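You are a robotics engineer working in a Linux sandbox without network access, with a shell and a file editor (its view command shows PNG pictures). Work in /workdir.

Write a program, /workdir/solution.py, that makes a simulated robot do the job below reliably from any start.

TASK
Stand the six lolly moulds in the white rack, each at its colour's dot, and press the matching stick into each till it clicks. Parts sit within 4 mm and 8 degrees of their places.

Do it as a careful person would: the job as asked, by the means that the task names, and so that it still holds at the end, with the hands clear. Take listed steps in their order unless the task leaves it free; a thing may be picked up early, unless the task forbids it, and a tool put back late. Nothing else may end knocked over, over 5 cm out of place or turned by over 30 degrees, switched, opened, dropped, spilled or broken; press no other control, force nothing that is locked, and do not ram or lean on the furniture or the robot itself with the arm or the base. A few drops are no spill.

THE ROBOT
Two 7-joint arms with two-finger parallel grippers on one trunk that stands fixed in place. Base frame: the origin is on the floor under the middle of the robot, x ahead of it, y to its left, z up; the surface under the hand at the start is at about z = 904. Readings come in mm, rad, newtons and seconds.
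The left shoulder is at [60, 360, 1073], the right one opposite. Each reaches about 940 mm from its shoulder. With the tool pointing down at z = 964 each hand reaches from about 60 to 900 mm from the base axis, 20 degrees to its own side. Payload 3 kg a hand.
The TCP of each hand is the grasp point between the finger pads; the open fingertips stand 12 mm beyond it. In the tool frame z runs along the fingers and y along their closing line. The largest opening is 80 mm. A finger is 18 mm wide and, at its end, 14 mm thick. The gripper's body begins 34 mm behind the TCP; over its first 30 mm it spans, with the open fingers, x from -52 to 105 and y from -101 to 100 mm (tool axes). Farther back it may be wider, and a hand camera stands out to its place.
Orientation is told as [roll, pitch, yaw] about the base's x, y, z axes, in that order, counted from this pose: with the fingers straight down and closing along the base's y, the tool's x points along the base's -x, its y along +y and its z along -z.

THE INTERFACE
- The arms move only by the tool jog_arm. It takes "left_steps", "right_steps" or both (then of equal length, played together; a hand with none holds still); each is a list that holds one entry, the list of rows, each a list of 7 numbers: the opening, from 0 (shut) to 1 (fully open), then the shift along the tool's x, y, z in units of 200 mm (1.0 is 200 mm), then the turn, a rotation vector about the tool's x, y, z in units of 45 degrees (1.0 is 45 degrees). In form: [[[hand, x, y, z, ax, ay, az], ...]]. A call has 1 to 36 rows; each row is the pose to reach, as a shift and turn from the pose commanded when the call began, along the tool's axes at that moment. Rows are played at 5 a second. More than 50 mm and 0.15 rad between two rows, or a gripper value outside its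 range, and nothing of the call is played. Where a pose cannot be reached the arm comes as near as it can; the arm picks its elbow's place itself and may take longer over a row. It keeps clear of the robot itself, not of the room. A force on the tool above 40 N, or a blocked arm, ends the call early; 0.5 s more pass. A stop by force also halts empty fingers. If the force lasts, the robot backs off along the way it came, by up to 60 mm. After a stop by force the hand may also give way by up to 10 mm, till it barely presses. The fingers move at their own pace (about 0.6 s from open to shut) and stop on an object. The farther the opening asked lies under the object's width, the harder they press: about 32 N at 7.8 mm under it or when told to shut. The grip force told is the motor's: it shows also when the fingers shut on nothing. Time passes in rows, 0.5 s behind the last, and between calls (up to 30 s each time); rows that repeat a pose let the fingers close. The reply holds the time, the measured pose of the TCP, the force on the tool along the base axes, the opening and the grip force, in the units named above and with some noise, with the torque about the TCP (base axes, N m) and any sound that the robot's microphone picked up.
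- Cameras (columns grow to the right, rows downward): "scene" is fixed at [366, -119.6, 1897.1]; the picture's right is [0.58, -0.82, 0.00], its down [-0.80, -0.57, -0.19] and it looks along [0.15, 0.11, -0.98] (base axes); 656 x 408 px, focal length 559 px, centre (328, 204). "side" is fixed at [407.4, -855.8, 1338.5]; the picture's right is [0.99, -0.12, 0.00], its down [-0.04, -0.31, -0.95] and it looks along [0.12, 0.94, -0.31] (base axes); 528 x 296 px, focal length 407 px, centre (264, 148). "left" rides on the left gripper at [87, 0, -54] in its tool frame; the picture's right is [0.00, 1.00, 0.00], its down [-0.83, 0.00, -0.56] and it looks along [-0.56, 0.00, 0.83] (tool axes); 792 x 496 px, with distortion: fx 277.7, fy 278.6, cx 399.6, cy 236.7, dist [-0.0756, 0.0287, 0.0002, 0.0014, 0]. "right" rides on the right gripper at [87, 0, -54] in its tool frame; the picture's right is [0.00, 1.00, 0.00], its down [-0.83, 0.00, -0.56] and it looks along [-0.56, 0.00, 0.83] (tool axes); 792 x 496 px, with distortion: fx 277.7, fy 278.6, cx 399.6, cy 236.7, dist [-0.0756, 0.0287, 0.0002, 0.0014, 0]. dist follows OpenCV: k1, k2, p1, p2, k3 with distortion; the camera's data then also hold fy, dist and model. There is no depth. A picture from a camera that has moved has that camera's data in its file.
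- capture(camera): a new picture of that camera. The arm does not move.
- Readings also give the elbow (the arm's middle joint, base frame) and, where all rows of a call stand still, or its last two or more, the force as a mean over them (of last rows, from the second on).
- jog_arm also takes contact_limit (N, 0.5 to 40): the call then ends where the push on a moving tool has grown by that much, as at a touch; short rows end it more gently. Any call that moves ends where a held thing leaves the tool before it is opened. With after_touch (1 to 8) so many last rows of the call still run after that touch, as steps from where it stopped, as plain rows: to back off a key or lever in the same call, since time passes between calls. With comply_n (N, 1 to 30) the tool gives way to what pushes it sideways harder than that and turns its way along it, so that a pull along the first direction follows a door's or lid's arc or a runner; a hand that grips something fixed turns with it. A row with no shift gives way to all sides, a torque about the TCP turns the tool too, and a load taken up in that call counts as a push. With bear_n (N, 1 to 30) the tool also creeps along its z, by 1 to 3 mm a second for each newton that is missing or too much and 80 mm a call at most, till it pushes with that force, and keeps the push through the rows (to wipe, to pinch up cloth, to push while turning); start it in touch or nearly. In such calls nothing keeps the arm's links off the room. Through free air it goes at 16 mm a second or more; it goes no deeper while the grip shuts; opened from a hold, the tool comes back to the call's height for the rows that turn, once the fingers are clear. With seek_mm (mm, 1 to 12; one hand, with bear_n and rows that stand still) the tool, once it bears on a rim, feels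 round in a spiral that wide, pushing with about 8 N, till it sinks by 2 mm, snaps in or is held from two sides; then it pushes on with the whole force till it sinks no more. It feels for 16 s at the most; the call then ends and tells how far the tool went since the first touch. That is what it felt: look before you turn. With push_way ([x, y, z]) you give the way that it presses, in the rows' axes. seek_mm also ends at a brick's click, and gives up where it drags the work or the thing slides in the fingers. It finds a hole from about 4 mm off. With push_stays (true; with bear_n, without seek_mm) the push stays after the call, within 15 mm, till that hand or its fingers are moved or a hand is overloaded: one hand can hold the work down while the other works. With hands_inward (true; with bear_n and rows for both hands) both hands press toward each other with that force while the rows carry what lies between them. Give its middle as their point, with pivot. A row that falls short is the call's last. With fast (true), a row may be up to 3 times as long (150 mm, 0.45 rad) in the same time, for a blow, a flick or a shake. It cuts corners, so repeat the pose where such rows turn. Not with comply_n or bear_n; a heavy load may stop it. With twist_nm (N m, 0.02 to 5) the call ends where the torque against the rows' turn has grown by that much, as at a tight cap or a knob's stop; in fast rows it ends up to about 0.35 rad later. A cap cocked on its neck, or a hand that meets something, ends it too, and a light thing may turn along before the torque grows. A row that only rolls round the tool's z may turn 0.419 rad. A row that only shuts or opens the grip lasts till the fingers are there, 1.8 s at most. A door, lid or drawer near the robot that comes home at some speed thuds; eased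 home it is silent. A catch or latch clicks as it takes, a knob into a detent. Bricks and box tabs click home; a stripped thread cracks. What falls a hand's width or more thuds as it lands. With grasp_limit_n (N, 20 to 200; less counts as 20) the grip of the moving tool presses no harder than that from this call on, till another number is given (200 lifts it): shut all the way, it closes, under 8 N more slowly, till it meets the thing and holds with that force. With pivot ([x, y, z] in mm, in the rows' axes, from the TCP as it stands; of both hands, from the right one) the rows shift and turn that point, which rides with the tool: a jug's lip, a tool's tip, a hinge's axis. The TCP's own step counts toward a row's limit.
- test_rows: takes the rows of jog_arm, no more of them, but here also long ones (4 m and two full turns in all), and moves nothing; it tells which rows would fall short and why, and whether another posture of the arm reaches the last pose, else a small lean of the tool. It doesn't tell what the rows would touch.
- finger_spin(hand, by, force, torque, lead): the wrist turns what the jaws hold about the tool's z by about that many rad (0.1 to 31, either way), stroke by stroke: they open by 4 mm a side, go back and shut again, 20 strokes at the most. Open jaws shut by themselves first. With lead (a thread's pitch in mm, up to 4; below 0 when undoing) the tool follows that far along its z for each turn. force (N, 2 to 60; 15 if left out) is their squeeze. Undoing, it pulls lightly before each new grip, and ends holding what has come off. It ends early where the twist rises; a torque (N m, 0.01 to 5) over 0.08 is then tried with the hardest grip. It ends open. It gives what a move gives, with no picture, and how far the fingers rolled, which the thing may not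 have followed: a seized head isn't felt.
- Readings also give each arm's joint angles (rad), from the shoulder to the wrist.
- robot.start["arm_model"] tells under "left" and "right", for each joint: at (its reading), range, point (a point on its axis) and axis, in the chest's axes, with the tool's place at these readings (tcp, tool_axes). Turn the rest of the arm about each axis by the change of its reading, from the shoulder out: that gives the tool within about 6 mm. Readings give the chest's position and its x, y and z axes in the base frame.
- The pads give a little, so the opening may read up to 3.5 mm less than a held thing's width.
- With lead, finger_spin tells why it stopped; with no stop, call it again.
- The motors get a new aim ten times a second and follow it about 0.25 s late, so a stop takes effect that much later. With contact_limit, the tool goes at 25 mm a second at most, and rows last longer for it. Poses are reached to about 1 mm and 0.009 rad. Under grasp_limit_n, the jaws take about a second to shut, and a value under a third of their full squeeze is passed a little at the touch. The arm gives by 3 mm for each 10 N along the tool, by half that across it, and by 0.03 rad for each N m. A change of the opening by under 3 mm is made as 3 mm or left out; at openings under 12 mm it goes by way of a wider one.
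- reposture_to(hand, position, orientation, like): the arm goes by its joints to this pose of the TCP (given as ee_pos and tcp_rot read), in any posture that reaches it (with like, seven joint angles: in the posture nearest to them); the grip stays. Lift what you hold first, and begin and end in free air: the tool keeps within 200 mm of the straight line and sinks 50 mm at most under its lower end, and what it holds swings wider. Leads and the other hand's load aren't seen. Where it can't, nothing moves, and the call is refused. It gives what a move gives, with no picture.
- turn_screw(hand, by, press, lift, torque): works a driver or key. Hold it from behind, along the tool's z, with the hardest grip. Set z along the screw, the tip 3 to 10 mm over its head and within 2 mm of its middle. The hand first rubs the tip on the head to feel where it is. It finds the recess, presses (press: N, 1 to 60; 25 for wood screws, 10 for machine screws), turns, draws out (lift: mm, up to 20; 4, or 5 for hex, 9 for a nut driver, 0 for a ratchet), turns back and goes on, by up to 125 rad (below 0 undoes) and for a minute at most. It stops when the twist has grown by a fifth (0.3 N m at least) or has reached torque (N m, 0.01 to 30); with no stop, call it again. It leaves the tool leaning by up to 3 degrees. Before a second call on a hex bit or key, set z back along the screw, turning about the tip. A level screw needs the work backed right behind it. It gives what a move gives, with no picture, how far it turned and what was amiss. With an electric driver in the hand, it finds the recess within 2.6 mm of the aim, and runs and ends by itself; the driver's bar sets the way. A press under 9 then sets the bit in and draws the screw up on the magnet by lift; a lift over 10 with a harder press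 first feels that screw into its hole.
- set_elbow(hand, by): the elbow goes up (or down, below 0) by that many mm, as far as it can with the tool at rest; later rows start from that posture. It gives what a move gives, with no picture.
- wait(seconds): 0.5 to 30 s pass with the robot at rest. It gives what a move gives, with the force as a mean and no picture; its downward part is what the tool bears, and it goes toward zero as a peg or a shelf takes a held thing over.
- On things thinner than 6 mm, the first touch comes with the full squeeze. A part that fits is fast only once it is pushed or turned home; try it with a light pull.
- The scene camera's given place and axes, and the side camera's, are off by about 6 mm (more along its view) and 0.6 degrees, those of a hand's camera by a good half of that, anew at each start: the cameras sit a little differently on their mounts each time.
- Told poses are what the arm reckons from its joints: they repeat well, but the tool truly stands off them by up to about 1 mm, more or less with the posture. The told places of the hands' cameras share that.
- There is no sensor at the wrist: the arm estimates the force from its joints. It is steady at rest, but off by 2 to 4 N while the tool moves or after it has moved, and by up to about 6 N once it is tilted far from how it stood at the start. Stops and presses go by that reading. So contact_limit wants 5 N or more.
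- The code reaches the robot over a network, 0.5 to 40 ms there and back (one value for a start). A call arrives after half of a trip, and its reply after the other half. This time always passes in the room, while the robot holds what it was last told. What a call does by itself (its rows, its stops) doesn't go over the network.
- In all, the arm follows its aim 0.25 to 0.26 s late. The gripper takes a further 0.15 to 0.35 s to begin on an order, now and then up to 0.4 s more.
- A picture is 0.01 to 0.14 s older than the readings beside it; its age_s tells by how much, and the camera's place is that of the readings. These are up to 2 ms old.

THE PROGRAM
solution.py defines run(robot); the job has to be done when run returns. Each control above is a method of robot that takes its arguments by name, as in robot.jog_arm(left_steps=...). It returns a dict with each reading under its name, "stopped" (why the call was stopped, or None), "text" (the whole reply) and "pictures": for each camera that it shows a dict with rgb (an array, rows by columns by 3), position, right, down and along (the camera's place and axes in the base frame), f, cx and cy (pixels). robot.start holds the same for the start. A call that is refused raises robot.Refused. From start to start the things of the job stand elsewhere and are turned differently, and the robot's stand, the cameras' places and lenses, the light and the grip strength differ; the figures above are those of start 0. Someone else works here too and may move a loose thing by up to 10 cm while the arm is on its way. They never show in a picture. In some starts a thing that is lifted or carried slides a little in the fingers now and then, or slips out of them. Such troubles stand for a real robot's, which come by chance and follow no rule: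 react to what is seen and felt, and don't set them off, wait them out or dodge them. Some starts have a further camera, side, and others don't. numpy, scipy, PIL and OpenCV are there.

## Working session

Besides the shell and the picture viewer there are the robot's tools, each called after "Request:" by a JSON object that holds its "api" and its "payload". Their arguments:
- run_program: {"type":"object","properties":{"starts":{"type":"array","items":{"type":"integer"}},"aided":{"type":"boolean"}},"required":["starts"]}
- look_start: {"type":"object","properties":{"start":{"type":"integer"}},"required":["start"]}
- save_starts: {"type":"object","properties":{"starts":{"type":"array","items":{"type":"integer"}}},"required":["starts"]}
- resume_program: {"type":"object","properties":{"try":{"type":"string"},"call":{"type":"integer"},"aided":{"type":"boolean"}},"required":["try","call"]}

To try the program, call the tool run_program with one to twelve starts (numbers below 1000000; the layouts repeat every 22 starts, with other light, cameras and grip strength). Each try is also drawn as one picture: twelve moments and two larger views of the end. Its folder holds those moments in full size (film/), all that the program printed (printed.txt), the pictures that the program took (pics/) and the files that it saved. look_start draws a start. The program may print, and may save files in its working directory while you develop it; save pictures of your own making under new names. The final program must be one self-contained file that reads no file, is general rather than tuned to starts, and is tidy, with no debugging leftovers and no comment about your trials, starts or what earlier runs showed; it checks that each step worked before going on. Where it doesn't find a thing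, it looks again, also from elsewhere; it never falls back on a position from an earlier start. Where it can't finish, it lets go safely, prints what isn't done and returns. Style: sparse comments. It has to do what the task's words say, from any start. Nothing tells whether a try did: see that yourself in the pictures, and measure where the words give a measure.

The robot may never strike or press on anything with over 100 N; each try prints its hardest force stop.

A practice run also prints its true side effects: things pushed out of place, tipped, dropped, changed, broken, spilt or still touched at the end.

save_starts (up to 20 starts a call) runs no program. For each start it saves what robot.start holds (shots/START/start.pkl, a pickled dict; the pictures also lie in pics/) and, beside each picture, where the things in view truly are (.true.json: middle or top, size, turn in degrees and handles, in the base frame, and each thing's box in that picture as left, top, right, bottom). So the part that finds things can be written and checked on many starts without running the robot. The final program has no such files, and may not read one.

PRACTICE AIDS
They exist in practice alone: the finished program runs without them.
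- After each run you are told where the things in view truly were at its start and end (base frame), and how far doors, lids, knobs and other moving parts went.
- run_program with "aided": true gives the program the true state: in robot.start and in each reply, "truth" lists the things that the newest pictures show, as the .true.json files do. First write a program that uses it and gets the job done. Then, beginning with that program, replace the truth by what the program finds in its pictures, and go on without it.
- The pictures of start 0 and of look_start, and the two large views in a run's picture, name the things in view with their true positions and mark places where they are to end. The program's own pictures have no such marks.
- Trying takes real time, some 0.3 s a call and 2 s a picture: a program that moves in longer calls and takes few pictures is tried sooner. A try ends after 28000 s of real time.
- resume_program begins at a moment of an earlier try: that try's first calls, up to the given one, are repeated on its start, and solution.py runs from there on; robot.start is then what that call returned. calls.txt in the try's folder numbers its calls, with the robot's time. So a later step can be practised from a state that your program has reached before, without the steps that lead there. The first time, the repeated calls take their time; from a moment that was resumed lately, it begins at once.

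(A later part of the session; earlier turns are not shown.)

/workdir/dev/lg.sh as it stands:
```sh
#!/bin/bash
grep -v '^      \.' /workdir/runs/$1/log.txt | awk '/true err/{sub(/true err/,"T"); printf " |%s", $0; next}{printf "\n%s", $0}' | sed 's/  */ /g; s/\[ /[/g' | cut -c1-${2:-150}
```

Request:
{"api": "run_program", "payload": {"starts": [2007,1017,27,2003], "aided": true}}

```text
start 2007: the program ran to its end; ended at 1113 s after 450 calls; force stops 0; side effects: none; picture: runs/034_start2007/film.png
truly, at the start (base frame, mm): red lolly mould middle [813.0, -172.0, 954.0], turned -90.0 degrees; orange lolly mould middle [841.0, -387.0, 922.0], turned -86.0 degrees; yellow lolly mould middle [878.0, 78.0, 914.0], turned 150.0 degrees; green lolly mould middle [813.0, -226.0, 954.0], turned -90.0 degrees; blue lolly mould middle [813.0, -118.0, 954.0], turned -90.0 degrees; purple lolly mould middle [907.0, -60.0, 922.0], turned 177.0 degrees; red lolly stick middle [632.0, -233.0, 929.0], turned 179.0 degrees; orange lolly stick middle [517.0, 72.0, 919.0], turned 128.0 degrees; yellow lolly stick middle [584.0, -280.0, 965.0], turned -90.0 degrees; green lolly stick middle [584.0, -64.0, 965.0], turned -90.0 degrees; blue lolly stick middle [584.0, -172.0, 965.0], turned -90.0 degrees; purple lolly stick middle [584.0, -118.0, 965.0], turned -90.0 degrees; toaster lever middle [711.0, 180.0, 1030.0], slid to -0.0 (shut 0.0, open 76.0); toaster middle [742.0, 180.0, 999.0], turned -90.0 degrees; toaster browning dial middle [602.0, 150.0, 942.0], turned to 100.0 degrees (shut 0.0, open 250.0); toaster cancel button middle [605.0, 210.0, 942.0], slid to -0.0 (shut 0.0, open 2.0)
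truly, at the end (base frame, mm): red lolly mould middle [704.0, -13.0, 961.0], turned 90.0 degrees; orange lolly mould middle [705.0, -67.0, 961.0], turned -90.0 degrees; yellow lolly mould middle [704.0, -120.0, 961.0], turned 90.0 degrees; green lolly mould middle [704.0, -174.0, 961.0], turned 90.0 degrees; blue lolly mould middle [703.0, -229.0, 961.0], turned 90.0 degrees; purple lolly mould middle [704.0, -282.0, 961.0], turned -90.0 degrees; red lolly stick middle [704.0, -13.0, 998.0], turned 90.0 degrees; orange lolly stick middle [705.0, -67.0, 998.0], turned 90.0 degrees; yellow lolly stick middle [704.0, -121.0, 999.0], turned -90.0 degrees; green lolly stick middle [704.0, -174.0, 998.0], turned -90.0 degrees; blue lolly stick middle [703.0, -229.0, 999.0], turned -90.0 degrees; purple lolly stick middle [704.0, -283.0, 998.0], turned -90.0 degrees; kitchen scale tare button middle [569.0, -526.0, 923.0], slid to -0.0 (shut 0.0, open 2.0); kettle switch middle [623.0, 403.0, 942.0], turned to 0.0 degrees (shut 0.0, open 14.0); kettle lid middle [721.0, 455.0, 1119.0], turned to -0.0 degrees (shut 0.0, open 82.0); mug middle [605.0, -650.0, 951.0], turned -110.0 degrees
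truly, parts that move: toaster lever slides from 0 (shut) to 76 (open) mm: -0 at the start, -0 to -0 on the way, -0 at the end; toaster browning dial turns from 0 (shut) to 250 (open) degrees: 100 at the start, 100 to 100 on the way, 100 at the end; toaster cancel button slides from 0 (shut) to 2 (open) mm: -0 at the start, -0 to -0 on the way, -0 at the end; kitchen scale tare button slides from 0 (shut) to 2 (open) mm: -0 at the start, -0 to -0 on the way, -0 at the end; kettle switch turns from 0 (shut) to 14 (open) degrees: 0 at the start, 0 to 0 on the way, 0 at the end; kettle lid turns from 0 (shut) to 82 (open) degrees: -0 at the start, -0 to -0 on the way, -0 at the end; dial turns from 0 (shut) to 355 (open) degrees: 0 at the start, 0 to 0 on the way, 0 at the end
Looking again, since the right hand has lost its load.
Looking again, since there is no free way with the orange mould.
Looking again, since the left hand has lost its load.
Looking again, since the right hand has lost its load.
All six moulds stand in the rack with their sticks in.
sim 1113 real 2684 cpu 515

start 1017: the program ran to its end; ended at 889 s after 360 calls; force stops 0; side effects: none; picture: runs/034_start1017/film.png
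truly, at the start (base frame, mm): red lolly mould middle [813.0, -172.0, 954.0], turned -90.0 degrees; orange lolly mould middle [841.0, -387.0, 922.0], turned -86.0 degrees; yellow lolly mould middle [878.0, 78.0, 914.0], turned 150.0 degrees; green lolly mould middle [813.0, -226.0, 954.0], turned -90.0 degrees; blue lolly mould middle [813.0, -118.0, 954.0], turned -90.0 degrees; purple lolly mould middle [907.0, -60.0, 922.0], turned 177.0 degrees; red lolly stick middle [632.0, -233.0, 929.0], turned 179.0 degrees; orange lolly stick middle [517.0, 72.0, 919.0], turned 128.0 degrees; yellow lolly stick middle [584.0, -280.0, 965.0], turned -90.0 degrees; green lolly stick middle [584.0, -64.0, 965.0], turned -90.0 degrees; blue lolly stick middle [584.0, -172.0, 965.0], turned -90.0 degrees; purple lolly stick middle [584.0, -118.0, 965.0], turned -90.0 degrees; toaster lever middle [711.0, 180.0, 1030.0], slid to -0.0 (shut 0.0, open 76.0); toaster browning dial middle [602.0, 150.0, 942.0], turned to 100.0 degrees (shut 0.0, open 250.0); toaster cancel button middle [605.0, 210.0, 942.0], slid to -0.0 (shut 0.0, open 2.0); toaster middle [742.0, 180.0, 999.0], turned -90.0 degrees
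truly, at the end (base frame, mm): red lolly mould middle [702.0, -11.0, 961.0], turned 89.0 degrees; orange lolly mould middle [703.0, -66.0, 961.0], turned -90.0 degrees; yellow lolly mould middle [703.0, -120.0, 961.0], turned 91.0 degrees; green lolly mould middle [702.0, -174.0, 961.0], turned -90.0 degrees; blue lolly mould middle [703.0, -229.0, 961.0], turned 90.0 degrees; purple lolly mould middle [702.0, -281.0, 961.0], turned -90.0 degrees; red lolly stick middle [702.0, -11.0, 998.0], turned 90.0 degrees; orange lolly stick middle [703.0, -67.0, 998.0], turned 90.0 degrees; yellow lolly stick middle [703.0, -120.0, 998.0], turned -90.0 degrees; green lolly stick middle [702.0, -173.0, 998.0], turned -90.0 degrees; blue lolly stick middle [702.0, -228.0, 999.0], turned -90.0 degrees; purple lolly stick middle [702.0, -281.0, 998.0], turned -90.0 degrees; kitchen scale tare button middle [569.0, -526.0, 923.0], slid to -0.0 (shut 0.0, open 2.0); kettle switch middle [623.0, 403.0, 942.0], turned to 0.0 degrees (shut 0.0, open 14.0); kettle lid middle [721.0, 455.0, 1119.0], turned to -0.0 degrees (shut 0.0, open 82.0); mug middle [605.0, -650.0, 951.0], turned -110.0 degrees
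truly, parts that move: toaster lever slides from 0 (shut) to 76 (open) mm: -0 at the start, -0 to -0 on the way, -0 at the end; toaster browning dial turns from 0 (shut) to 250 (open) degrees: 100 at the start, 100 to 100 on the way, 100 at the end; toaster cancel button slides from 0 (shut) to 2 (open) mm: -0 at the start, -0 to -0 on the way, -0 at the end; kitchen scale tare button slides from 0 (shut) to 2 (open) mm: -0 at the start, -0 to -0 on the way, -0 at the end; kettle switch turns from 0 (shut) to 14 (open) degrees: 0 at the start, 0 to 0 on the way, 0 at the end; kettle lid turns from 0 (shut) to 82 (open) degrees: -0 at the start, -0 to -0 on the way, -0 at the end; dial turns from 0 (shut) to 355 (open) degrees: 0 at the start, 0 to 0 on the way, 0 at the end
Looking again, since there is no free way with the orange mould.
All six moulds stand in the rack with their sticks in.
sim 889 real 2181 cpu 409

start 27: the program ran to its end; ended at 1252 s after 481 calls; force stops 0; side effects: none; picture: runs/034_start27/film.png
truly, at the start (base frame, mm): red lolly mould middle [813.0, -172.0, 954.0], turned -90.0 degrees; orange lolly mould middle [841.0, -387.0, 922.0], turned -86.0 degrees; yellow lolly mould middle [878.0, 78.0, 914.0], turned 150.0 degrees; green lolly mould middle [813.0, -226.0, 954.0], turned -90.0 degrees; blue lolly mould middle [813.0, -118.0, 954.0], turned -90.0 degrees; purple lolly mould middle [907.0, -60.0, 922.0], turned 177.0 degrees; red lolly stick middle [632.0, -233.0, 929.0], turned 179.0 degrees; orange lolly stick middle [517.0, 72.0, 919.0], turned 128.0 degrees; yellow lolly stick middle [584.0, -280.0, 965.0], turned -90.0 degrees; green lolly stick middle [584.0, -64.0, 965.0], turned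 -90.0 degrees; blue lolly stick middle [584.0, -172.0, 965.0], turned -90.0 degrees; purple lolly stick middle [584.0, -118.0, 965.0], turned -90.0 degrees; toaster browning dial middle [602.0, 150.0, 942.0], turned to 100.0 degrees (shut 0.0, open 250.0); toaster lever middle [711.0, 180.0, 1030.0], slid to -0.0 (shut 0.0, open 76.0); toaster cancel button middle [605.0, 210.0, 942.0], slid to -0.0 (shut 0.0, open 2.0); toaster middle [742.0, 180.0, 999.0], turned -90.0 degrees
truly, at the end (base frame, mm): red lolly mould middle [702.0, -12.0, 961.0], turned -90.0 degrees; orange lolly mould middle [703.0, -65.0, 961.0], turned -90.0 degrees; yellow lolly mould middle [702.0, -119.0, 961.0], turned 90.0 degrees; green lolly mould middle [702.0, -173.0, 961.0], turned -90.0 degrees; blue lolly mould middle [703.0, -227.0, 961.0], turned 90.0 degrees; purple lolly mould middle [964.0, -45.0, 922.0], turned 178.0 degrees; red lolly stick middle [702.0, -12.0, 998.0], turned -90.0 degrees; orange lolly stick middle [703.0, -65.0, 998.0], turned 90.0 degrees; yellow lolly stick middle [702.0, -119.0, 998.0], turned -90.0 degrees; green lolly stick middle [702.0, -174.0, 998.0], turned -90.0 degrees; blue lolly stick middle [703.0, -228.0, 998.0], turned -90.0 degrees; purple lolly stick middle [583.0, -119.0, 965.0], turned -90.0 degrees; kitchen scale tare button middle [569.0, -526.0, 923.0], slid to -0.0 (shut 0.0, open 2.0); kettle switch middle [623.0, 403.0, 942.0], turned to 0.0 degrees (shut 0.0, open 14.0); kettle lid middle [721.0, 455.0, 1119.0], turned to -0.0 degrees (shut 0.0, open 82.0); mug middle [605.0, -650.0, 951.0], turned -110.0 degrees
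truly, parts that move: toaster browning dial turns from 0 (shut) to 250 (open) degrees: 100 at the start, 100 to 100 on the way, 100 at the end; toaster lever slides from 0 (shut) to 76 (open) mm: -0 at the start, -0 to -0 on the way, -0 at the end; toaster cancel button slides from 0 (shut) to 2 (open) mm: -0 at the start, -0 to -0 on the way, -0 at the end; kitchen scale tare button slides from 0 (shut) to 2 (open) mm: -0 at the start, -0 to -0 on the way, -0 at the end; kettle switch turns from 0 (shut) to 14 (open) degrees: 0 at the start, 0 to 0 on the way, 0 at the end; kettle lid turns from 0 (shut) to 82 (open) degrees: -0 at the start, -0 to -0 on the way, -0 at the end; dial turns from 0 (shut) to 355 (open) degrees: 0 at the start, 0 to 0 on the way, 0 at the end
Looking again, since the purple mould is not where it was.
Looking again, since there is no free way to the purple mould.
Looking again, since there is no free way to the purple mould.
Looking again, since there is no free way to the purple mould.
Looking again, since there is no free way to the purple mould.
Looking again, since the right hand has lost its load.
Looking again, since the right hand has lost its load.
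Looking again, since the left hand has lost its load.
Not done: purple mould, purple stick.
sim 1251 real 3477 cpu 1097

start 2003: the program ran to its end; ended at 919 s after 409 calls; force stops 0; side effects: none; picture: runs/034_start2003/film.png
truly, at the start (base frame, mm): red lolly mould middle [763.0, -122.0, 954.0], turned -90.0 degrees; orange lolly mould middle [770.0, -336.0, 914.0], turned -1.0 degrees; yellow lolly mould middle [830.0, 114.0, 914.0], turned -42.0 degrees; green lolly mould middle [763.0, -176.0, 954.0], turned -90.0 degrees; blue lolly mould middle [763.0, -68.0, 954.0], turned -90.0 degrees; purple lolly mould middle [723.0, -1.0, 954.0], turned -79.0 degrees; red lolly stick middle [534.0, -176.0, 965.0], turned -90.0 degrees; orange lolly stick middle [538.0, 121.0, 927.0], turned -159.0 degrees; yellow lolly stick middle [534.0, -230.0, 965.0], turned -90.0 degrees; green lolly stick middle [534.0, -14.0, 965.0], turned -90.0 degrees; blue lolly stick middle [534.0, -122.0, 965.0], turned -90.0 degrees; purple lolly stick middle [534.0, -68.0, 965.0], turned -90.0 degrees; toaster lever middle [661.0, 230.0, 1030.0], slid to -0.0 (shut 0.0, open 76.0); toaster middle [692.0, 230.0, 999.0], turned -90.0 degrees; kitchen scale middle [610.0, -430.0, 913.0], turned -96.0 degrees; toaster browning dial middle [552.0, 200.0, 942.0], turned to 100.0 degrees (shut 0.0, open 250.0)
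truly, at the end (base frame, mm): red lolly mould middle [654.0, 38.0, 961.0], turned -90.0 degrees; orange lolly mould middle [654.0, -16.0, 961.0], turned -90.0 degrees; yellow lolly mould middle [654.0, -70.0, 961.0], turned 90.0 degrees; green lolly mould middle [655.0, -125.0, 961.0], turned 90.0 degrees; blue lolly mould middle [655.0, -179.0, 961.0], turned -90.0 degrees; purple lolly mould middle [655.0, -232.0, 961.0], turned -90.0 degrees; red lolly stick middle [654.0, 37.0, 998.0], turned -90.0 degrees; orange lolly stick middle [654.0, -17.0, 998.0], turned -90.0 degrees; yellow lolly stick middle [654.0, -71.0, 998.0], turned -90.0 degrees; green lolly stick middle [655.0, -125.0, 998.0], turned -90.0 degrees; blue lolly stick middle [655.0, -179.0, 999.0], turned -90.0 degrees; purple lolly stick middle [655.0, -233.0, 999.0], turned -90.0 degrees; kitchen scale tare button middle [519.0, -476.0, 923.0], slid to -0.0 (shut 0.0, open 2.0); kettle switch middle [573.0, 453.0, 942.0], turned to 0.0 degrees (shut 0.0, open 14.0); kettle lid middle [671.0, 505.0, 1119.0], turned to -0.0 degrees (shut 0.0, open 82.0); mug middle [555.0, -600.0, 951.0], turned -110.0 degrees
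truly, parts that move: toaster lever slides from 0 (shut) to 76 (open) mm: -0 at the start, -0 to -0 on the way, -0 at the end; toaster browning dial turns from 0 (shut) to 250 (open) degrees: 100 at the start, 100 to 100 on the way, 100 at the end; toaster cancel button slides from 0 (shut) to 2 (open) mm: -0 at the start, -0 to -0 on the way, -0 at the end; kitchen scale tare button slides from 0 (shut) to 2 (open) mm: -0 at the start, -0 to -0 on the way, -0 at the end; kettle switch turns from 0 (shut) to 14 (open) degrees: 0 at the start, 0 to 0 on the way, 0 at the end; kettle lid turns from 0 (shut) to 82 (open) degrees: -0 at the start, -0 to -0 on the way, -0 at the end; dial turns from 0 (shut) to 355 (open) degrees: 0 at the start, 0 to 0 on the way, 0 at the end
Looking again, since the fingers missed the yellow mould.
Looking again, since the left hand has lost its load.
All six moulds stand in the rack with their sticks in.
sim 919 real 2375 cpu 497
```

```bash
cd /workdir; for r in 034_start2007 034_start1017; do echo "=== $r"; bash dev/lg.sh $r 150 | awk '$1<620' | grep -v "pressing? [opr]" | head -75; done
```

```text
=== 034_start2007

30 survey [704.3 -145.1 914.6] []
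30 pressing? yellow mould inf inf
68 take blue mould right cost 2.6 tilt 15 yaw -90 [0. 0. 30.] w 23.0 op 35
68 hover 0.71 90 [0.3 -0.1 -0.2 0.3 -0. -0. ] | T [0.6 -0.1 0.3] tilt 0/0
72 gap 21.6
75 hand 0.63 124 [-0.6 -0.3 -0.3 0.1 0.5 -0.1] | T [-0.2 -0.2 -0.6] tilt 1/0
84 put goal cost 0.1 tilt 14 yaw 90 [704.4 -225.7 961.5] False
84 hand 0.73 124 [-0. 0.3 -0. -0. -0.1 0.1] | T [0.7 0.9 -0.5] tilt 0/1
88 lowered -0.7 0 0 [1.6, 1.4, 1.2]
123 take purple mould right cost 7.8 tilt 32 yaw -178 [13.1 0. -12.5] w 23.0 op 37
123 hover 0.84 113 [0.4 -0. 0.4 -0. 0.1 0.2] | T [1.2 0.5 1. ] tilt 88/88
126 gap 19.2
128 hand 0.65 143 [-0.2 0.2 -0.3 -0. -0.8 0.8] | T [1. 0.2 1.2] tilt 89/88
143 put stop cost 4.7 tilt 32 yaw -49 [415.3 -65.3 922.6] False
143 hand 0.71 140 [-0.1 -0.3 0.5 -0. 0.3 0. ] | T [0.8 0.4 0.1] tilt 88/87
159 take purple mould right cost 1.4 tilt 43 yaw 130 [0. 0. 30.] w 23.0 op 35
159 hover 0.89 101 [0.6 0.7 0. 0.1 0.1 -0.5] | T [-0.1 0.4 0.6] tilt 88/88
164 gap 22.0
166 hand 0.86 138 [0. 0.2 0.6 -0.1 -0.2 0.2] | T [0.7 0.7 0.3] tilt 88/88
167 TROUBLE the right hand has lost its load
201 survey [704.3 -145.3 914.6] []
201 pressing? yellow mould inf inf
235 take yellow mould right cost 41.9 tilt 36 yaw 89 DRAG [0. -50. -0.] op 0
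235 hover 0.86 72 [1.1 0.2 0.2 0.1 -0.1 -0.1] | T [0.8 -0.2 0.8] tilt 88/88
242 dragged [864. 29.6 940.2] [0.3, 5.1, 6.6] | T [2.8 -2.2 0.8] tilt 88/88
244 dragged [864. 3.6 940.5] [0.1, 5.1, 4.8] | T [3.8 -3.2 0.8] tilt 88/88
279 survey [704.4 -145.2 914.6] []
279 pressing? yellow mould 19.5 21.5
309 take yellow mould right cost 19.5 tilt 30 yaw -142 [0. -15.3 -19.6] w 39.0 op 68
309 hover 0.90 113 [0. -0.4 0.2 0.1 0. 0.2] | T [0.7 -0.1 0.9] tilt 88/88
315 squared 25.66237956607292
324 take yellow mould right cost 16.6 tilt 29 yaw -154 [0. -14.3 -26.9] w 39.0 op 58
324 hover 0.90 111 [10.6 3.5 -0.2 -0.2 0. -5.3] | T [1.2 0.5 0.7] tilt 88/88
334 take yellow mould right cost 15.5 tilt 30 yaw -146 [0. -15.2 -31.9] w 39.0 op 54
334 hover 0.91 111 [-0.1 0.2 0.2 0. -0. -0.1] | T [1.1 0.7 0.9] tilt 88/88
339 gap 32.8
341 hand 0.82 134 [1.6 -0. 2.2 -0. 0.2 0.4] | T [0.2 0.1 0.9] tilt 88/88
356 put stop cost 8.0 tilt 30 yaw 0 [430.4 -185.3 914.5] False
356 hand 0.88 140 [1.3 -0. 1.9 0. -0.3 -0.2] | T [1. -0.3 0.7] tilt 88/90
372 take yellow mould left cost 4.7 tilt 28 yaw 0 [0. -8.5 21. ] w 39.0 op 51
372 hover 0.74 127 [-0.1 -0.5 -0.2 -0. -0.5 0.8] | T [0.3 0.2 0.3] tilt 89/88
376 gap 37.6
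377 hand 0.62 152 [0.5 -0. 0. 0. -0.1 -0.1] | T [0.1 -0.3 0.5] tilt 89/88
388 put stop cost 4.1 tilt 60 yaw -140 [490.3 -85.2 944.4] False
388 hand 0.64 152 [-0.4 -0. -0.1 -0. -0. -0. ] | T [-0.1 -1. -0. ] tilt 0/1
408 take yellow mould right cost 0.0 tilt 0 yaw 130 [0. 0. 30.] w 23.0 op 35
408 hover 0.84 113 [0.3 1.6 -0.1 -0.1 -0.3 0.6] | T [0.6 0.4 0.3] tilt 0/0
411 gap 21.6
413 hand 0.75 143 [-1. 0.3 -0.4 -0.2 0.3 0.2] | T [0.2 0.2 0.5] tilt 0/0
416 put goal cost 0.0 tilt 0 yaw 90 [704.4 -118.3 961.6] False
416 hand 0.79 143 [-0. -0.2 0. 0.1 -0.1 -0.1] | T [0.6 0.6 0.2] tilt 0/0
420 lowered 0.0 0 0 [0.8, 2.0, 1.7]
455 take purple mould right cost 1.4 tilt 43 yaw 130 [0. 0. 30.] w 23.0 op 35
455 hover 0.89 101 [0.2 0.4 0.1 0. 0. -0. ] | T [0.4 0.8 0.6] tilt 88/88
460 gap 22.0
462 hand 0.85 139 [-0.3 -0.4 0.3 0.3 -0.2 -0.4] | T [-0.1 0.5 0.1] tilt 88/88
469 put goal cost 0.8 tilt 45 yaw 90 [704.5 -280.3 961.5] False
469 hand 0.80 139 [-0.1 -0. 0.1 -0. -0.1 -0. ] | T [0.9 0. 0.6] tilt 0/0
474 lowered 0.1 0 0 [1.2, 2.0, 1.9]
498 take red mould right cost 7.7 tilt 6 yaw -91 [23.1 0. 27.9] w 23.0 op 35
498 hover 0.62 82 [-0.5 -0.8 -0. 0.2 0. 0.9] | T [0.1 -0.9 0.3] tilt 0/0
502 gap 21.6
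506 hand 0.66 136 [-0.9 0.2 -0.3 -0.3 0.4 0. ] | T [0.5 -1.7 -0.8] tilt 1/1
514 put goal cost 0.3 tilt 5 yaw 90 [704.4 -9.9 961.6] False
514 hand 0.75 135 [0.1 0. 0.1 -0.3 0.1 0.1] | T [0.5 2.5 -0.4] tilt 0/1
519 lowered -1.2 0 0 [0.5, 2.9, 1.7]
535 take green mould right cost 3.6 tilt 15 yaw -179 [0. 0. 30.] w 39.0 op 51
535 hover 0.71 104 [-1. 0.1 -0. 0. -0.1 -0.5] | T [-0.1 0. 0.3] tilt 0/0
539 gap 38.0
542 hand 0.68 158 [-0.9 0. 0.7 -0.1 0.4 0. ] | T [-1.1 -0.1 -0.7] tilt 1/0
551 put stop cost 3.1 tilt 15 yaw 100 [415.3 -65.3 944.4] False
551 hand 0.80 159 [-0.2 -0.1 0. -0.1 -0.1 -0.1] | T [0.9 1.4 -1. ] tilt 0/1
564 take green mould right cost 0.0 tilt 0 yaw -170 [0. 0. 30.] w 23.0 op 35
564 hover 0.56 114 [0. -2. -0. 0. -0.1 -0.3] | T [-0.7 0.7 0.4] tilt 0/0
=== 034_start1017

30 survey [704. -144.4 914.8] []
30 pressing? yellow mould inf inf
68 take blue mould right cost 2.6 tilt 15 yaw -90 [0. 0. 30.] w 23.0 op 35
68 hover 0.73 95 [-0.3 -0.5 -0.1 0.4 -0.1 -0.2] | T [-0.3 -0. 0.6] tilt 0/0
71 gap 21.9
75 hand 0.64 130 [-0.7 -0.1 1. -0.1 0.1 -0. ] | T [-0.5 -0.2 -0.3] tilt 1/1
83 put goal cost 0.1 tilt 15 yaw 90 [703.8 -225.3 961.7] False
83 hand 0.74 131 [-0.2 0.2 0. -0.1 -0. 0.2] | T [-0.3 0.8 -0.5] tilt 1/1
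88 lowered -1.0 0 0 [0.3, 0.6, 0.0]
124 take red mould right cost 6.3 tilt 5 yaw -90 [23.2 0. 28.3] w 23.0 op 34
124 hover 0.71 90 [1.2 -0.2 -0.1 0.2 -0.1 2.4] | T [1.1 0.3 0.5] tilt 0/0
128 gap 21.9
132 hand 0.64 147 [-0.5 -0.4 0.1 0.1 0.5 0.2] | T [0.9 -0.7 -0.4] tilt 1/1
140 put goal cost 0.1 tilt 5 yaw 90 [704.9 -9.7 961.9] False
140 hand 0.79 146 [0.2 -0.2 0.1 0. 0.3 0.3] | T [-0.5 1.9 -0.2] tilt 0/1
144 lowered -0.9 0 0 [-0.5, -1.1, -0.2]
171 take green mould right cost 3.6 tilt 15 yaw 179 [0. 0. 30.] w 39.0 op 51
171 hover 0.62 110 [-0.7 -0.1 0. 0. 0.1 0.7] | T [-0.7 0.7 0.5] tilt 0/0
175 gap 38.1
178 hand 0.72 167 [-0.1 -0. 1.2 -0.1 0.5 0.1] | T [-1.4 0.8 -0.3] tilt 0/0
188 put stop cost 3.1 tilt 14 yaw 100 [415.1 -63.9 944.7] False
188 hand 0.80 168 [0. 0. -0.1 -0.2 -0.1 -0.1] | T [0.4 2.1 -1. ] tilt 0/1
201 take green mould right cost 0.0 tilt 0 yaw 10 [0. 0. 30.] w 23.0 op 35
201 hover 0.81 119 [-0.6 -1.8 -0.3 -0.1 0.3 -0.2] | T [-0.4 0.3 0.3] tilt 0/0
205 gap 21.9
206 hand 0.71 154 [-0.7 0.1 -0.1 -0.1 0.1 0.1] | T [0.6 0.3 0.2] tilt 0/0
211 put goal cost 0.0 tilt 0 yaw 90 [703.9 -171.8 961.7] False
211 hand 0.79 155 [-0.2 0.1 0.1 0.1 0.1 0.1] | T [-0.1 1.1 -0. ] tilt 0/0
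216 lowered -0.6 0 0 [-0.2, -1.6, -1.7]
240 take purple mould right cost 6.6 tilt 28 yaw 178 [11.9 0. -29. ] w 23.0 op 36
240 hover 0.86 123 [0.3 -0.1 0.6 0. 0. -0.1] | T [0.8 0.3 1.4] tilt 88/88
244 gap 18.0
245 hand 0.81 143 [-1.2 0.5 0.9 -0.4 -0.2 0.8] | T [0.7 -0.1 0.1] tilt 88/88
256 put stop cost 4.6 tilt 28 yaw 131 [415.1 -63.8 922.8] False
256 hand 0.83 131 [-0. -0.1 0. -0. -0.1 0.1] | T [0.4 0.1 -0.1] tilt 89/88
268 take purple mould right cost 1.4 tilt 28 yaw 130 [0. 0. 30.] w 23.0 op 35
268 hover 0.81 101 [-0.1 0.5 -0.4 0.2 0.3 0.4] | T [-1. 1.6 0.4] tilt 88/88
272 gap 21.9
273 hand 0.62 102 [0.8 -0. -1.2 0. 0. -0. ] | T [-0.3 0.3 1.1] tilt 88/88
285 put goal cost 1.3 tilt 60 yaw -90 [703.6 -280. 961.6] False
285 hand 0.80 102 [-0.2 0. 0. -0. 0. 0. ] | T [0.7 -0.2 0.5] tilt 0/1
290 lowered -0.4 0 0 [-0.9, -0.9, 2.3]
308 take orange mould right cost 11.0 tilt 11 yaw 69 [12. 0. -12.3] w 23.0 op 48
308 hover 0.87 115 [1.1 -0.1 0. -0.1 -0.2 -0.2] | T [1. 0.8 0.4] tilt 88/88
313 gap 18.9
316 hand 0.68 199 [2.9 0. -2.1 0.5 3.5 0.8] | T [0.3 0.5 0.4] tilt 87/87
326 put stop cost 5.5 tilt 1 yaw 11 [415.1 -63.8 922.8] False
326 hand 0.80 199 [0. -0.1 0. 0. 0. -0. ] | T [0.7 0.2 -0.2] tilt 88/88
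344 take orange mould left cost 2.5 tilt 58 yaw -170 [12. 0. 30.] w 23.0 op 35
344 hover 0.88 92 [0.9 0.2 -0. -0. 0.1 -0.3] | T [0. 0.3 0.8] tilt 88/88
348 gap 22.2
350 hand 0.80 122 [0.2 0.1 0.8 -0.1 -0.1 0.1] | T [-0. -0.2 0.6] tilt 88/88
353 refused 0.0 -32.5503685558609
355 refused 0.0466602680033167 -34.74071599327608
355 TROUBLE there is no free way with the orange mould
370 put stop cost 3.3 tilt 30 yaw -80 [415.1 -63.9 944.7] False
404 survey [704.1 -145. 914.8] []
404 pressing? yellow mould inf inf
436 refused inf 0.0
442 take yellow mould right cost 48.8 tilt 47 yaw -104 DRAG [-0.2 -80. -0. ] op 0
442 hover 0.91 107 [-0.3 0.5 -0.2 0. 0. -0.1] | T [-0.3 0.3 0.8] tilt 88/88
448 dragged [871.1 16.7 937.7] [3.9, 3.5, 5.7] | T [-1.3 -0.3 0.8] tilt 88/87
450 dragged [870.7 -10.4 937.6] [2.0, 1.1, 6.3] | T [-3.4 0. 0.8] tilt 88/87
452 dragged [871.1 -37.6 937.7] [-1.4, -0.6, 5.1] | T [-5.4 2.3 0.8] tilt 88/88
489 survey [702.7 -146. 914.8] []
489 pressing? yellow mould 15.9 19.6
507 take yellow mould right cost 15.9 tilt 28 yaw -155 [0. -15.3 -12.2] w 39.0 op 67
507 hover 0.92 119 [0.2 -0.7 -0. 0.2 -0.1 0.1] | T [0.9 0.1 0.7] tilt 88/88
511 squared 25.382012261562505
521 take yellow mould right cost 12.8 tilt 29 yaw -153 [0. -15.9 -10.5] w 39.0 op 54
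521 hover 0.92 126 [12.5 4.2 0. -0.1 0.1 -10.3] | T [-0.1 0.2 0.8] tilt 88/88
531 take yellow mould right cost 11.6 tilt 27 yaw -159 [0. -15.6 -27.9] w 39.0 op 51
531 hover 0.92 131 [0.4 -0.1 -0. 0.1 -0.1 0.1] | T [0.3 0.1 0.7] tilt 88/88
535 gap 33.6
```

```bash
cd /workdir; for r in 034_start27 034_start2003; do echo "=== $r"; bash dev/lg.sh $r 150 | grep -E -A4 "take (yellow|purple) mould|TROUBLE" | grep -v "pressing?\|^--" | head -75; done
```

```text
=== 034_start27
230 take purple mould right cost 6.5 tilt 28 yaw 178 [12.6 0. -29. ] w 23.0 op 35
230 hover 0.23 117 [13.4 14. 0.1 0. -0. -173.2] | T [-43.2 -0.6 0.8] tilt 88/88
230 TROUBLE the purple mould is not where it was
266 survey [703.8 -146. 914.8] []
304 take yellow mould right cost 42.6 tilt 47 yaw -102 DRAG [0.1 -50. -0. ] op 0
304 hover 0.90 100 [0.6 -0.9 -0.3 -0. 0.1 -0.2] | T [-0. -1.3 0.5] tilt 88/88
310 dragged [869.5 20.4 937.6] [1.4, 4.8, 5.3] | T [-1. -4.3 0.5] tilt 88/87
312 dragged [869.5 -4.6 937.5] [2.1, 3.4, 6.5] | T [0.1 -4.3 -0.5] tilt 88/87
350 survey [702.6 -146.7 914.8] []
379 take yellow mould right cost 18.7 tilt 30 yaw -144 [0. -15.1 -22.6] w 39.0 op 66
379 hover 0.90 110 [1. -0.4 -0.1 0. -0.2 0.3] | T [0.9 -0.6 0.7] tilt 88/88
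384 squared 22.53600441087065
394 take yellow mould right cost 15.9 tilt 30 yaw -149 [0. -15.2 -26.6] w 39.0 op 59
394 hover 0.91 108 [4.1 3.8 -0.1 0. -0.1 1.7] | T [0.6 -0. 0.6] tilt 88/88
405 take yellow mould right cost 15.9 tilt 30 yaw -144 [0. -15.6 -27.2] w 39.0 op 56
405 hover 0.92 111 [0.2 0.1 0.1 0. -0. -0.1] | T [0.8 0.1 0.7] tilt 88/88
410 gap 32.1
411 hand 0.88 149 [16.6 -0.8 9.9 0.2 0.1 -1.1] | T [0.2 -0.2 -0.2] tilt 88/89
428 put stop cost 7.8 tilt 29 yaw -21 [414.6 -66.2 914.8] False
449 take yellow mould left cost 4.6 tilt 43 yaw 160 [0. -8.5 21. ] w 39.0 op 51
449 hover 0.92 115 [-1.2 0.6 0. 0. 0.1 0.5] | T [-0.6 -0.7 0.9] tilt 88/88
453 gap 37.8
455 hand 0.81 137 [-0.4 0.2 1.2 -0.3 -0.1 0.2] | T [-0.1 -0.3 0.9] tilt 88/88
466 put stop cost 3.6 tilt 45 yaw -80 [414.6 -66.2 944.7] False
485 take yellow mould right cost 0.0 tilt 0 yaw 10 [0. 0. 30.] w 23.0 op 35
485 hover 0.86 109 [1.6 0.7 -0.1 0. 0.1 0.1] | T [0.2 -0.5 0.6] tilt 0/0
489 gap 22.0
490 hand 0.83 140 [0.3 0.1 -0.2 -0.3 0.3 0. ] | T [0.9 -0.1 0.2] tilt 1/1
495 put goal cost 0.0 tilt 0 yaw 90 [702.6 -119.7 961.8] False
589 TROUBLE there is no free way to the purple mould
645 survey [702.4 -146.7 914.8] []
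645 TROUBLE there is no free way to the purple mould
708 survey [702.2 -146.6 914.8] []
708 TROUBLE there is no free way to the purple mould
767 survey [702.4 -146.7 914.8] []
767 TROUBLE there is no free way to the purple mould
833 survey [702.4 -146.7 914.8] []
851 take blue stick right cost 0.0 tilt 0 yaw 90 [0. 0. 36.] w 12.0 op 24
851 hover 0.84 71 [0.6 -0.2 -0. -0.1 -0. -0.5] | T [0.3 -0.4 0.5] tilt 0/0
993 TROUBLE the right hand has lost its load
1030 survey [702.4 -146.7 914.8] []
1046 take red stick right cost 12.3 tilt 32 yaw -16 [-24.5 -14. 5.3] w 3.9 op 16
1046 hover 0.71 88 [0.1 0.6 -0.2 -0. 0. -0.3] | T [0. -0.3 1.1] tilt 102/102
1049 gap 4.4
1059 TROUBLE the right hand has lost its load
1091 survey [702.4 -146.7 914.8] []
1108 take red stick left cost 14.0 tilt 62 yaw 42 [24.5 18. 5.3] w 3.9 op 16
1108 hover 0.77 106 [-0.6 -0.2 -0. -0.1 -0.2 -0.4] | T [-1.1 -0.9 0.9] tilt 111/111
1112 gap 4.0
1145 TROUBLE the left hand has lost its load
1173 survey [702.4 -146.7 914.8] []
1191 take red stick left cost 5.4 tilt 27 yaw 24 [0. -7. 27.] w 18.0 op 30
1191 hover 0.68 90 [-0.5 0.3 -0.7 -0.1 0.3 -0.3] | T [-1.1 -0.2 0.7] tilt 102/102
1194 gap 17.8
=== 034_start2003
64 take yellow mould right cost 22.8 tilt 27 yaw 91 DRAG [6.6 -24.1 0. ] op 0
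64 hover 0.85 85 [1.7 -0. -0.2 -0. 0. -0. ] | T [1.6 0.4 -0.2] tilt 88/88
70 dragged [819.7 75. 938.6] [2.0, 3.6, 5.1] | T [3.1 -2.8 -0.2] tilt 88/88
105 survey [654.6 -96.2 914.1] []
136 take yellow mould right cost 15.0 tilt 28 yaw -138 [0. -14.4 -30.9] w 39.0 op 55
136 hover 0.90 95 [1.1 -0.2 -0.1 0. -0. -0.3] | T [1.6 0.2 -0.2] tilt 88/88
141 gap 0.0
141 TROUBLE the fingers missed the yellow mould
179 survey [654.5 -95.9 914.1] []
215 take yellow mould right cost 32.2 tilt 43 yaw -168 DRAG [13.1 -48.2 0. ] op 0
215 hover 0.87 103 [1.3 0.2 -0.4 -0.1 -0.1 0. ] | T [1.6 0.1 -0.4] tilt 88/88
220 dragged [834.4 66.8 939.7] [2.4, 2.9, 6.4] | T [-1.8 2. -0.4] tilt 88/88
222 dragged [841.2 42.4 940.1] [2.3, 2.7, 5.7] | T [-3.2 4.9 -0.4] tilt 88/88
263 survey [654.6 -95.9 914.1] []
324 take purple mould right cost 0.2 tilt 0 yaw 101 [0. 0. 30.] w 23.0 op 35
324 hover 0.64 105 [0.5 0.5 0.1 -0.3 -0.3 0.3] | T [0.9 -0.2 -0.2] tilt 1/0
327 gap 21.8
329 hand 0.67 125 [0.2 0.3 0.7 -0.3 0.4 0.1] | T [0.5 0.2 -1.2] tilt 1/0
332 put goal cost 0.0 tilt 1 yaw 90 [654.7 -231. 961. ] False
453 take yellow mould right cost 10.6 tilt 25 yaw -156 [0. -14.4 -32. ] w 39.0 op 50
453 hover 0.92 104 [1.1 -0. -0. 0. -0.1 0.2] | T [2. -0.5 0. ] tilt 88/88
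457 gap 33.3
459 hand 0.82 134 [0.4 -0. 1.5 -0. -0.2 -0.1] | T [0.5 -0. -0.2] tilt 88/88
475 put stop cost 7.7 tilt 25 yaw -50 [379.8 83. 914.1] False
494 take yellow mould right cost 5.3 tilt 28 yaw -50 [0. -8.5 5. ] w 39.0 op 51
494 hover 0.70 144 [1.3 -0.4 -0. 0. -0.1 -0.3] | T [2. -0.4 0.1] tilt 88/88
498 gap 36.3
499 hand 0.67 162 [-0.2 0.1 0.3 0. 0.1 0.1] | T [2.1 -1. -0.1] tilt 88/88
510 put stop cost 4.1 tilt 60 yaw 80 [381.3 -277. 943.8] False
529 take yellow mould left cost 0.0 tilt 0 yaw -10 [0. 0. 30.] w 23.0 op 35
529 hover 0.78 113 [-1.1 2.4 -0. -0.1 0.2 0.7] | T [0.2 -0.7 -0.3] tilt 0/0
533 gap 21.8
534 hand 0.81 139 [0.4 0.2 0.4 -0.2 0.2 -0. ] | T [0.1 -0.3 -0.1] tilt 0/0
539 put goal cost 0.0 tilt 0 yaw -90 [655. -69.4 961.1] False
789 TROUBLE the left hand has lost its load
820 survey [654.7 -97.7 914.1] []
843 take orange stick left cost 11.3 tilt 32 yaw 166 [-24.5 -18. 5.3] w 3.9 op 16
843 hover 0.72 133 [-0. 0.1 -0.1 0. -0. 0.1] | T [0.5 -1. 0.5] tilt 102/102
847 gap 3.6
```

```bash
cd /workdir && ls && ls src dev && wc -l src/*.py && cat dev/build.sh && grep -n "def insecurity" -A32 src/f_plan.py
```

```text
dev
pics
runs
shots
solution.py
src
start0
v
dev:
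base0.py
build.sh
cal0.py
crop.py
data.py
fake.py
geo.py
k.py
k2.py
layouts.pkl
lg.sh
lib.py
log.txt
mc.py
mk_lay.py
mont.py
odd.sh
poses.pkl
slips.py
sub.py
t_2007.py
t_arm.py
t_bias.py
t_bias2.py
t_cal.py
t_carve.py
t_carve2.py
t_cem.py
t_col.py
t_col2.py
t_cost.py
t_d5.py
t_d6.py
t_d7.py
t_d8.py
t_dims.py
t_dist.py
t_dr.py
t_dr2.py
t_dr3.py
t_dr4.py
t_dr5.py
t_dr6.py
t_drag.py
t_final.py
t_find.py
t_find2.py
t_findall.sh
t_flip.py
t_hand.py
t_hand2.py
t_hand3.py
t_hand4.py
t_hyp.py
t_im.py
t_ins.py
t_j.py
t_j2.py
t_j3.py
t_lean.py
t_loc.py
t_locall.sh
t_map.py
t_map2.py
t_map3.py
t_map4.py
t_mem.py
t_mouth.py
t_neigh.py
t_pair.py
t_plan.py
t_plan2.py
t_rack2.py
t_rack3.py
t_rack4.py
t_show.py
t_show2.py
t_skew.py
t_slide.py
t_slot.py
t_toast.py
t_tr.py
t_tr2.py
t_tr3.py
t_tr4.py
t_truth.py
t_way.py
t_way2.py
t_way3.py
t_way4.py
t_why.py
v_stuck.py
x_survey.py

src:
a_core.py
b_shapes.py
c_view.py
c_wparts.py
d_arm.py
e_motion.py
f_plan.py
g_job.py
z_debug.py
  102 src/a_core.py
  215 src/b_shapes.py
  296 src/c_view.py
  275 src/c_wparts.py
  115 src/d_arm.py
  181 src/e_motion.py
  230 src/f_plan.py
  433 src/g_job.py
   44 src/z_debug.py
 1891 total
#!/bin/bash
# no argument: lib + debug solution; "final": solution without the debug lines
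cd /workdir; cat src/[a-z]_*.py > dev/lib.py
if [ "$1" = final ]; then cat src/[a-y]_*.py | grep -v '#D$' > solution.py; elif [ "$1" = dev ]; then cp dev/lib.py solution.py; fi
118:    def insecurity(self, part, T, holds, skews, k):
119-        """The cost of pads that may miss the part, and of swinging it into other things, as skewed fingers close."""
120-        shape, turned = part.shape, swung(T, holds, T @ holds @ pose(R=skews))
121-        slides = 20 * apart(T, turned)[1] * (1 - np.abs(holds[:, 2, 1]))
122-        shares = np.minimum(*(shape.overlap(raised(holds, s), skews, shape.holds.widths[k]) for s in (slides, -slides)))
123-        shares /= np.minimum(shape.holds.shares[k], 0.28)
124-        shortfall = np.where(shares > 0.25, 17 * np.maximum(1 - shares, 0) + 55 * np.maximum(0.5 - shares, 0), np.inf)
125-        world = self.scene.surfaces() + self.scene.obstacles(part)
126-        room = shape.solids.at(raised(np.concatenate([[T], turned]), 2)).clearance(world, 0)
127-        return shortfall + 0.8 * np.maximum(room[0] - room[1:], 0)
128-
129-    def options(self, part, T, onward, bases, changes, most):
130-        """The best picks for holds that are shifted, turned and skewed; skewed fingers turn the part as they close."""
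131-        holds, slant, k = part.shape.holds, float(T[2, 2] < 0.97), bases % len(onward.own)
132-        if self.scene.socketed(part):
133-            changes = changes * (1, 1, 1, 0, 1, 0)
134-        kept = twins(holds.poses).reshape(-1, 4, 4)[bases] @ small(changes * (1, 0, 1, 0, 1, 0))
135-        skews, widths, angles = turn(changes[:, 3:] * (1, 0, 1)), holds.widths[k], np.abs(changes[:, 3::2])
136-        spans = widths / np.cos(angles).prod(-1) + 18 * np.tan(angles).sum(-1)
137-        tools, openings = T @ kept @ pose(R=skews), np.minimum(spans + SPARE + changes[:, 1], 80)
138-        extra = 10 * norm(angles) + 40 * np.maximum(angles - (0.5, 0.8), 0).sum(1) + 0.1 * norm(changes[:, :3])
139-        costs = self.rate(part, tools, openings, onward.held[:, k] + extra, T, slant, most)
140-
141-        def best(costs, count):
142-            order = np.argsort(costs, None)[:min(np.isfinite(costs).sum(), count)]
143-            return np.unravel_index(order, costs.shape)
144-
145-        hands, cases = best(costs, 400)
146-        costs, rough = np.full_like(costs, np.inf), costs
147-        costs[hands, cases] = rough[hands, cases] + self.insecurity(part, T, kept[cases], skews[cases], k[cases])
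148-        hands, cases = best(costs, 100)
149-        places = onward.best[:, hands, k[cases]]
150-        finishing = self.rate_puts(part, onward, places, kept[cases], widths[cases])[hands, :, :, np.arange(len(cases))]
```

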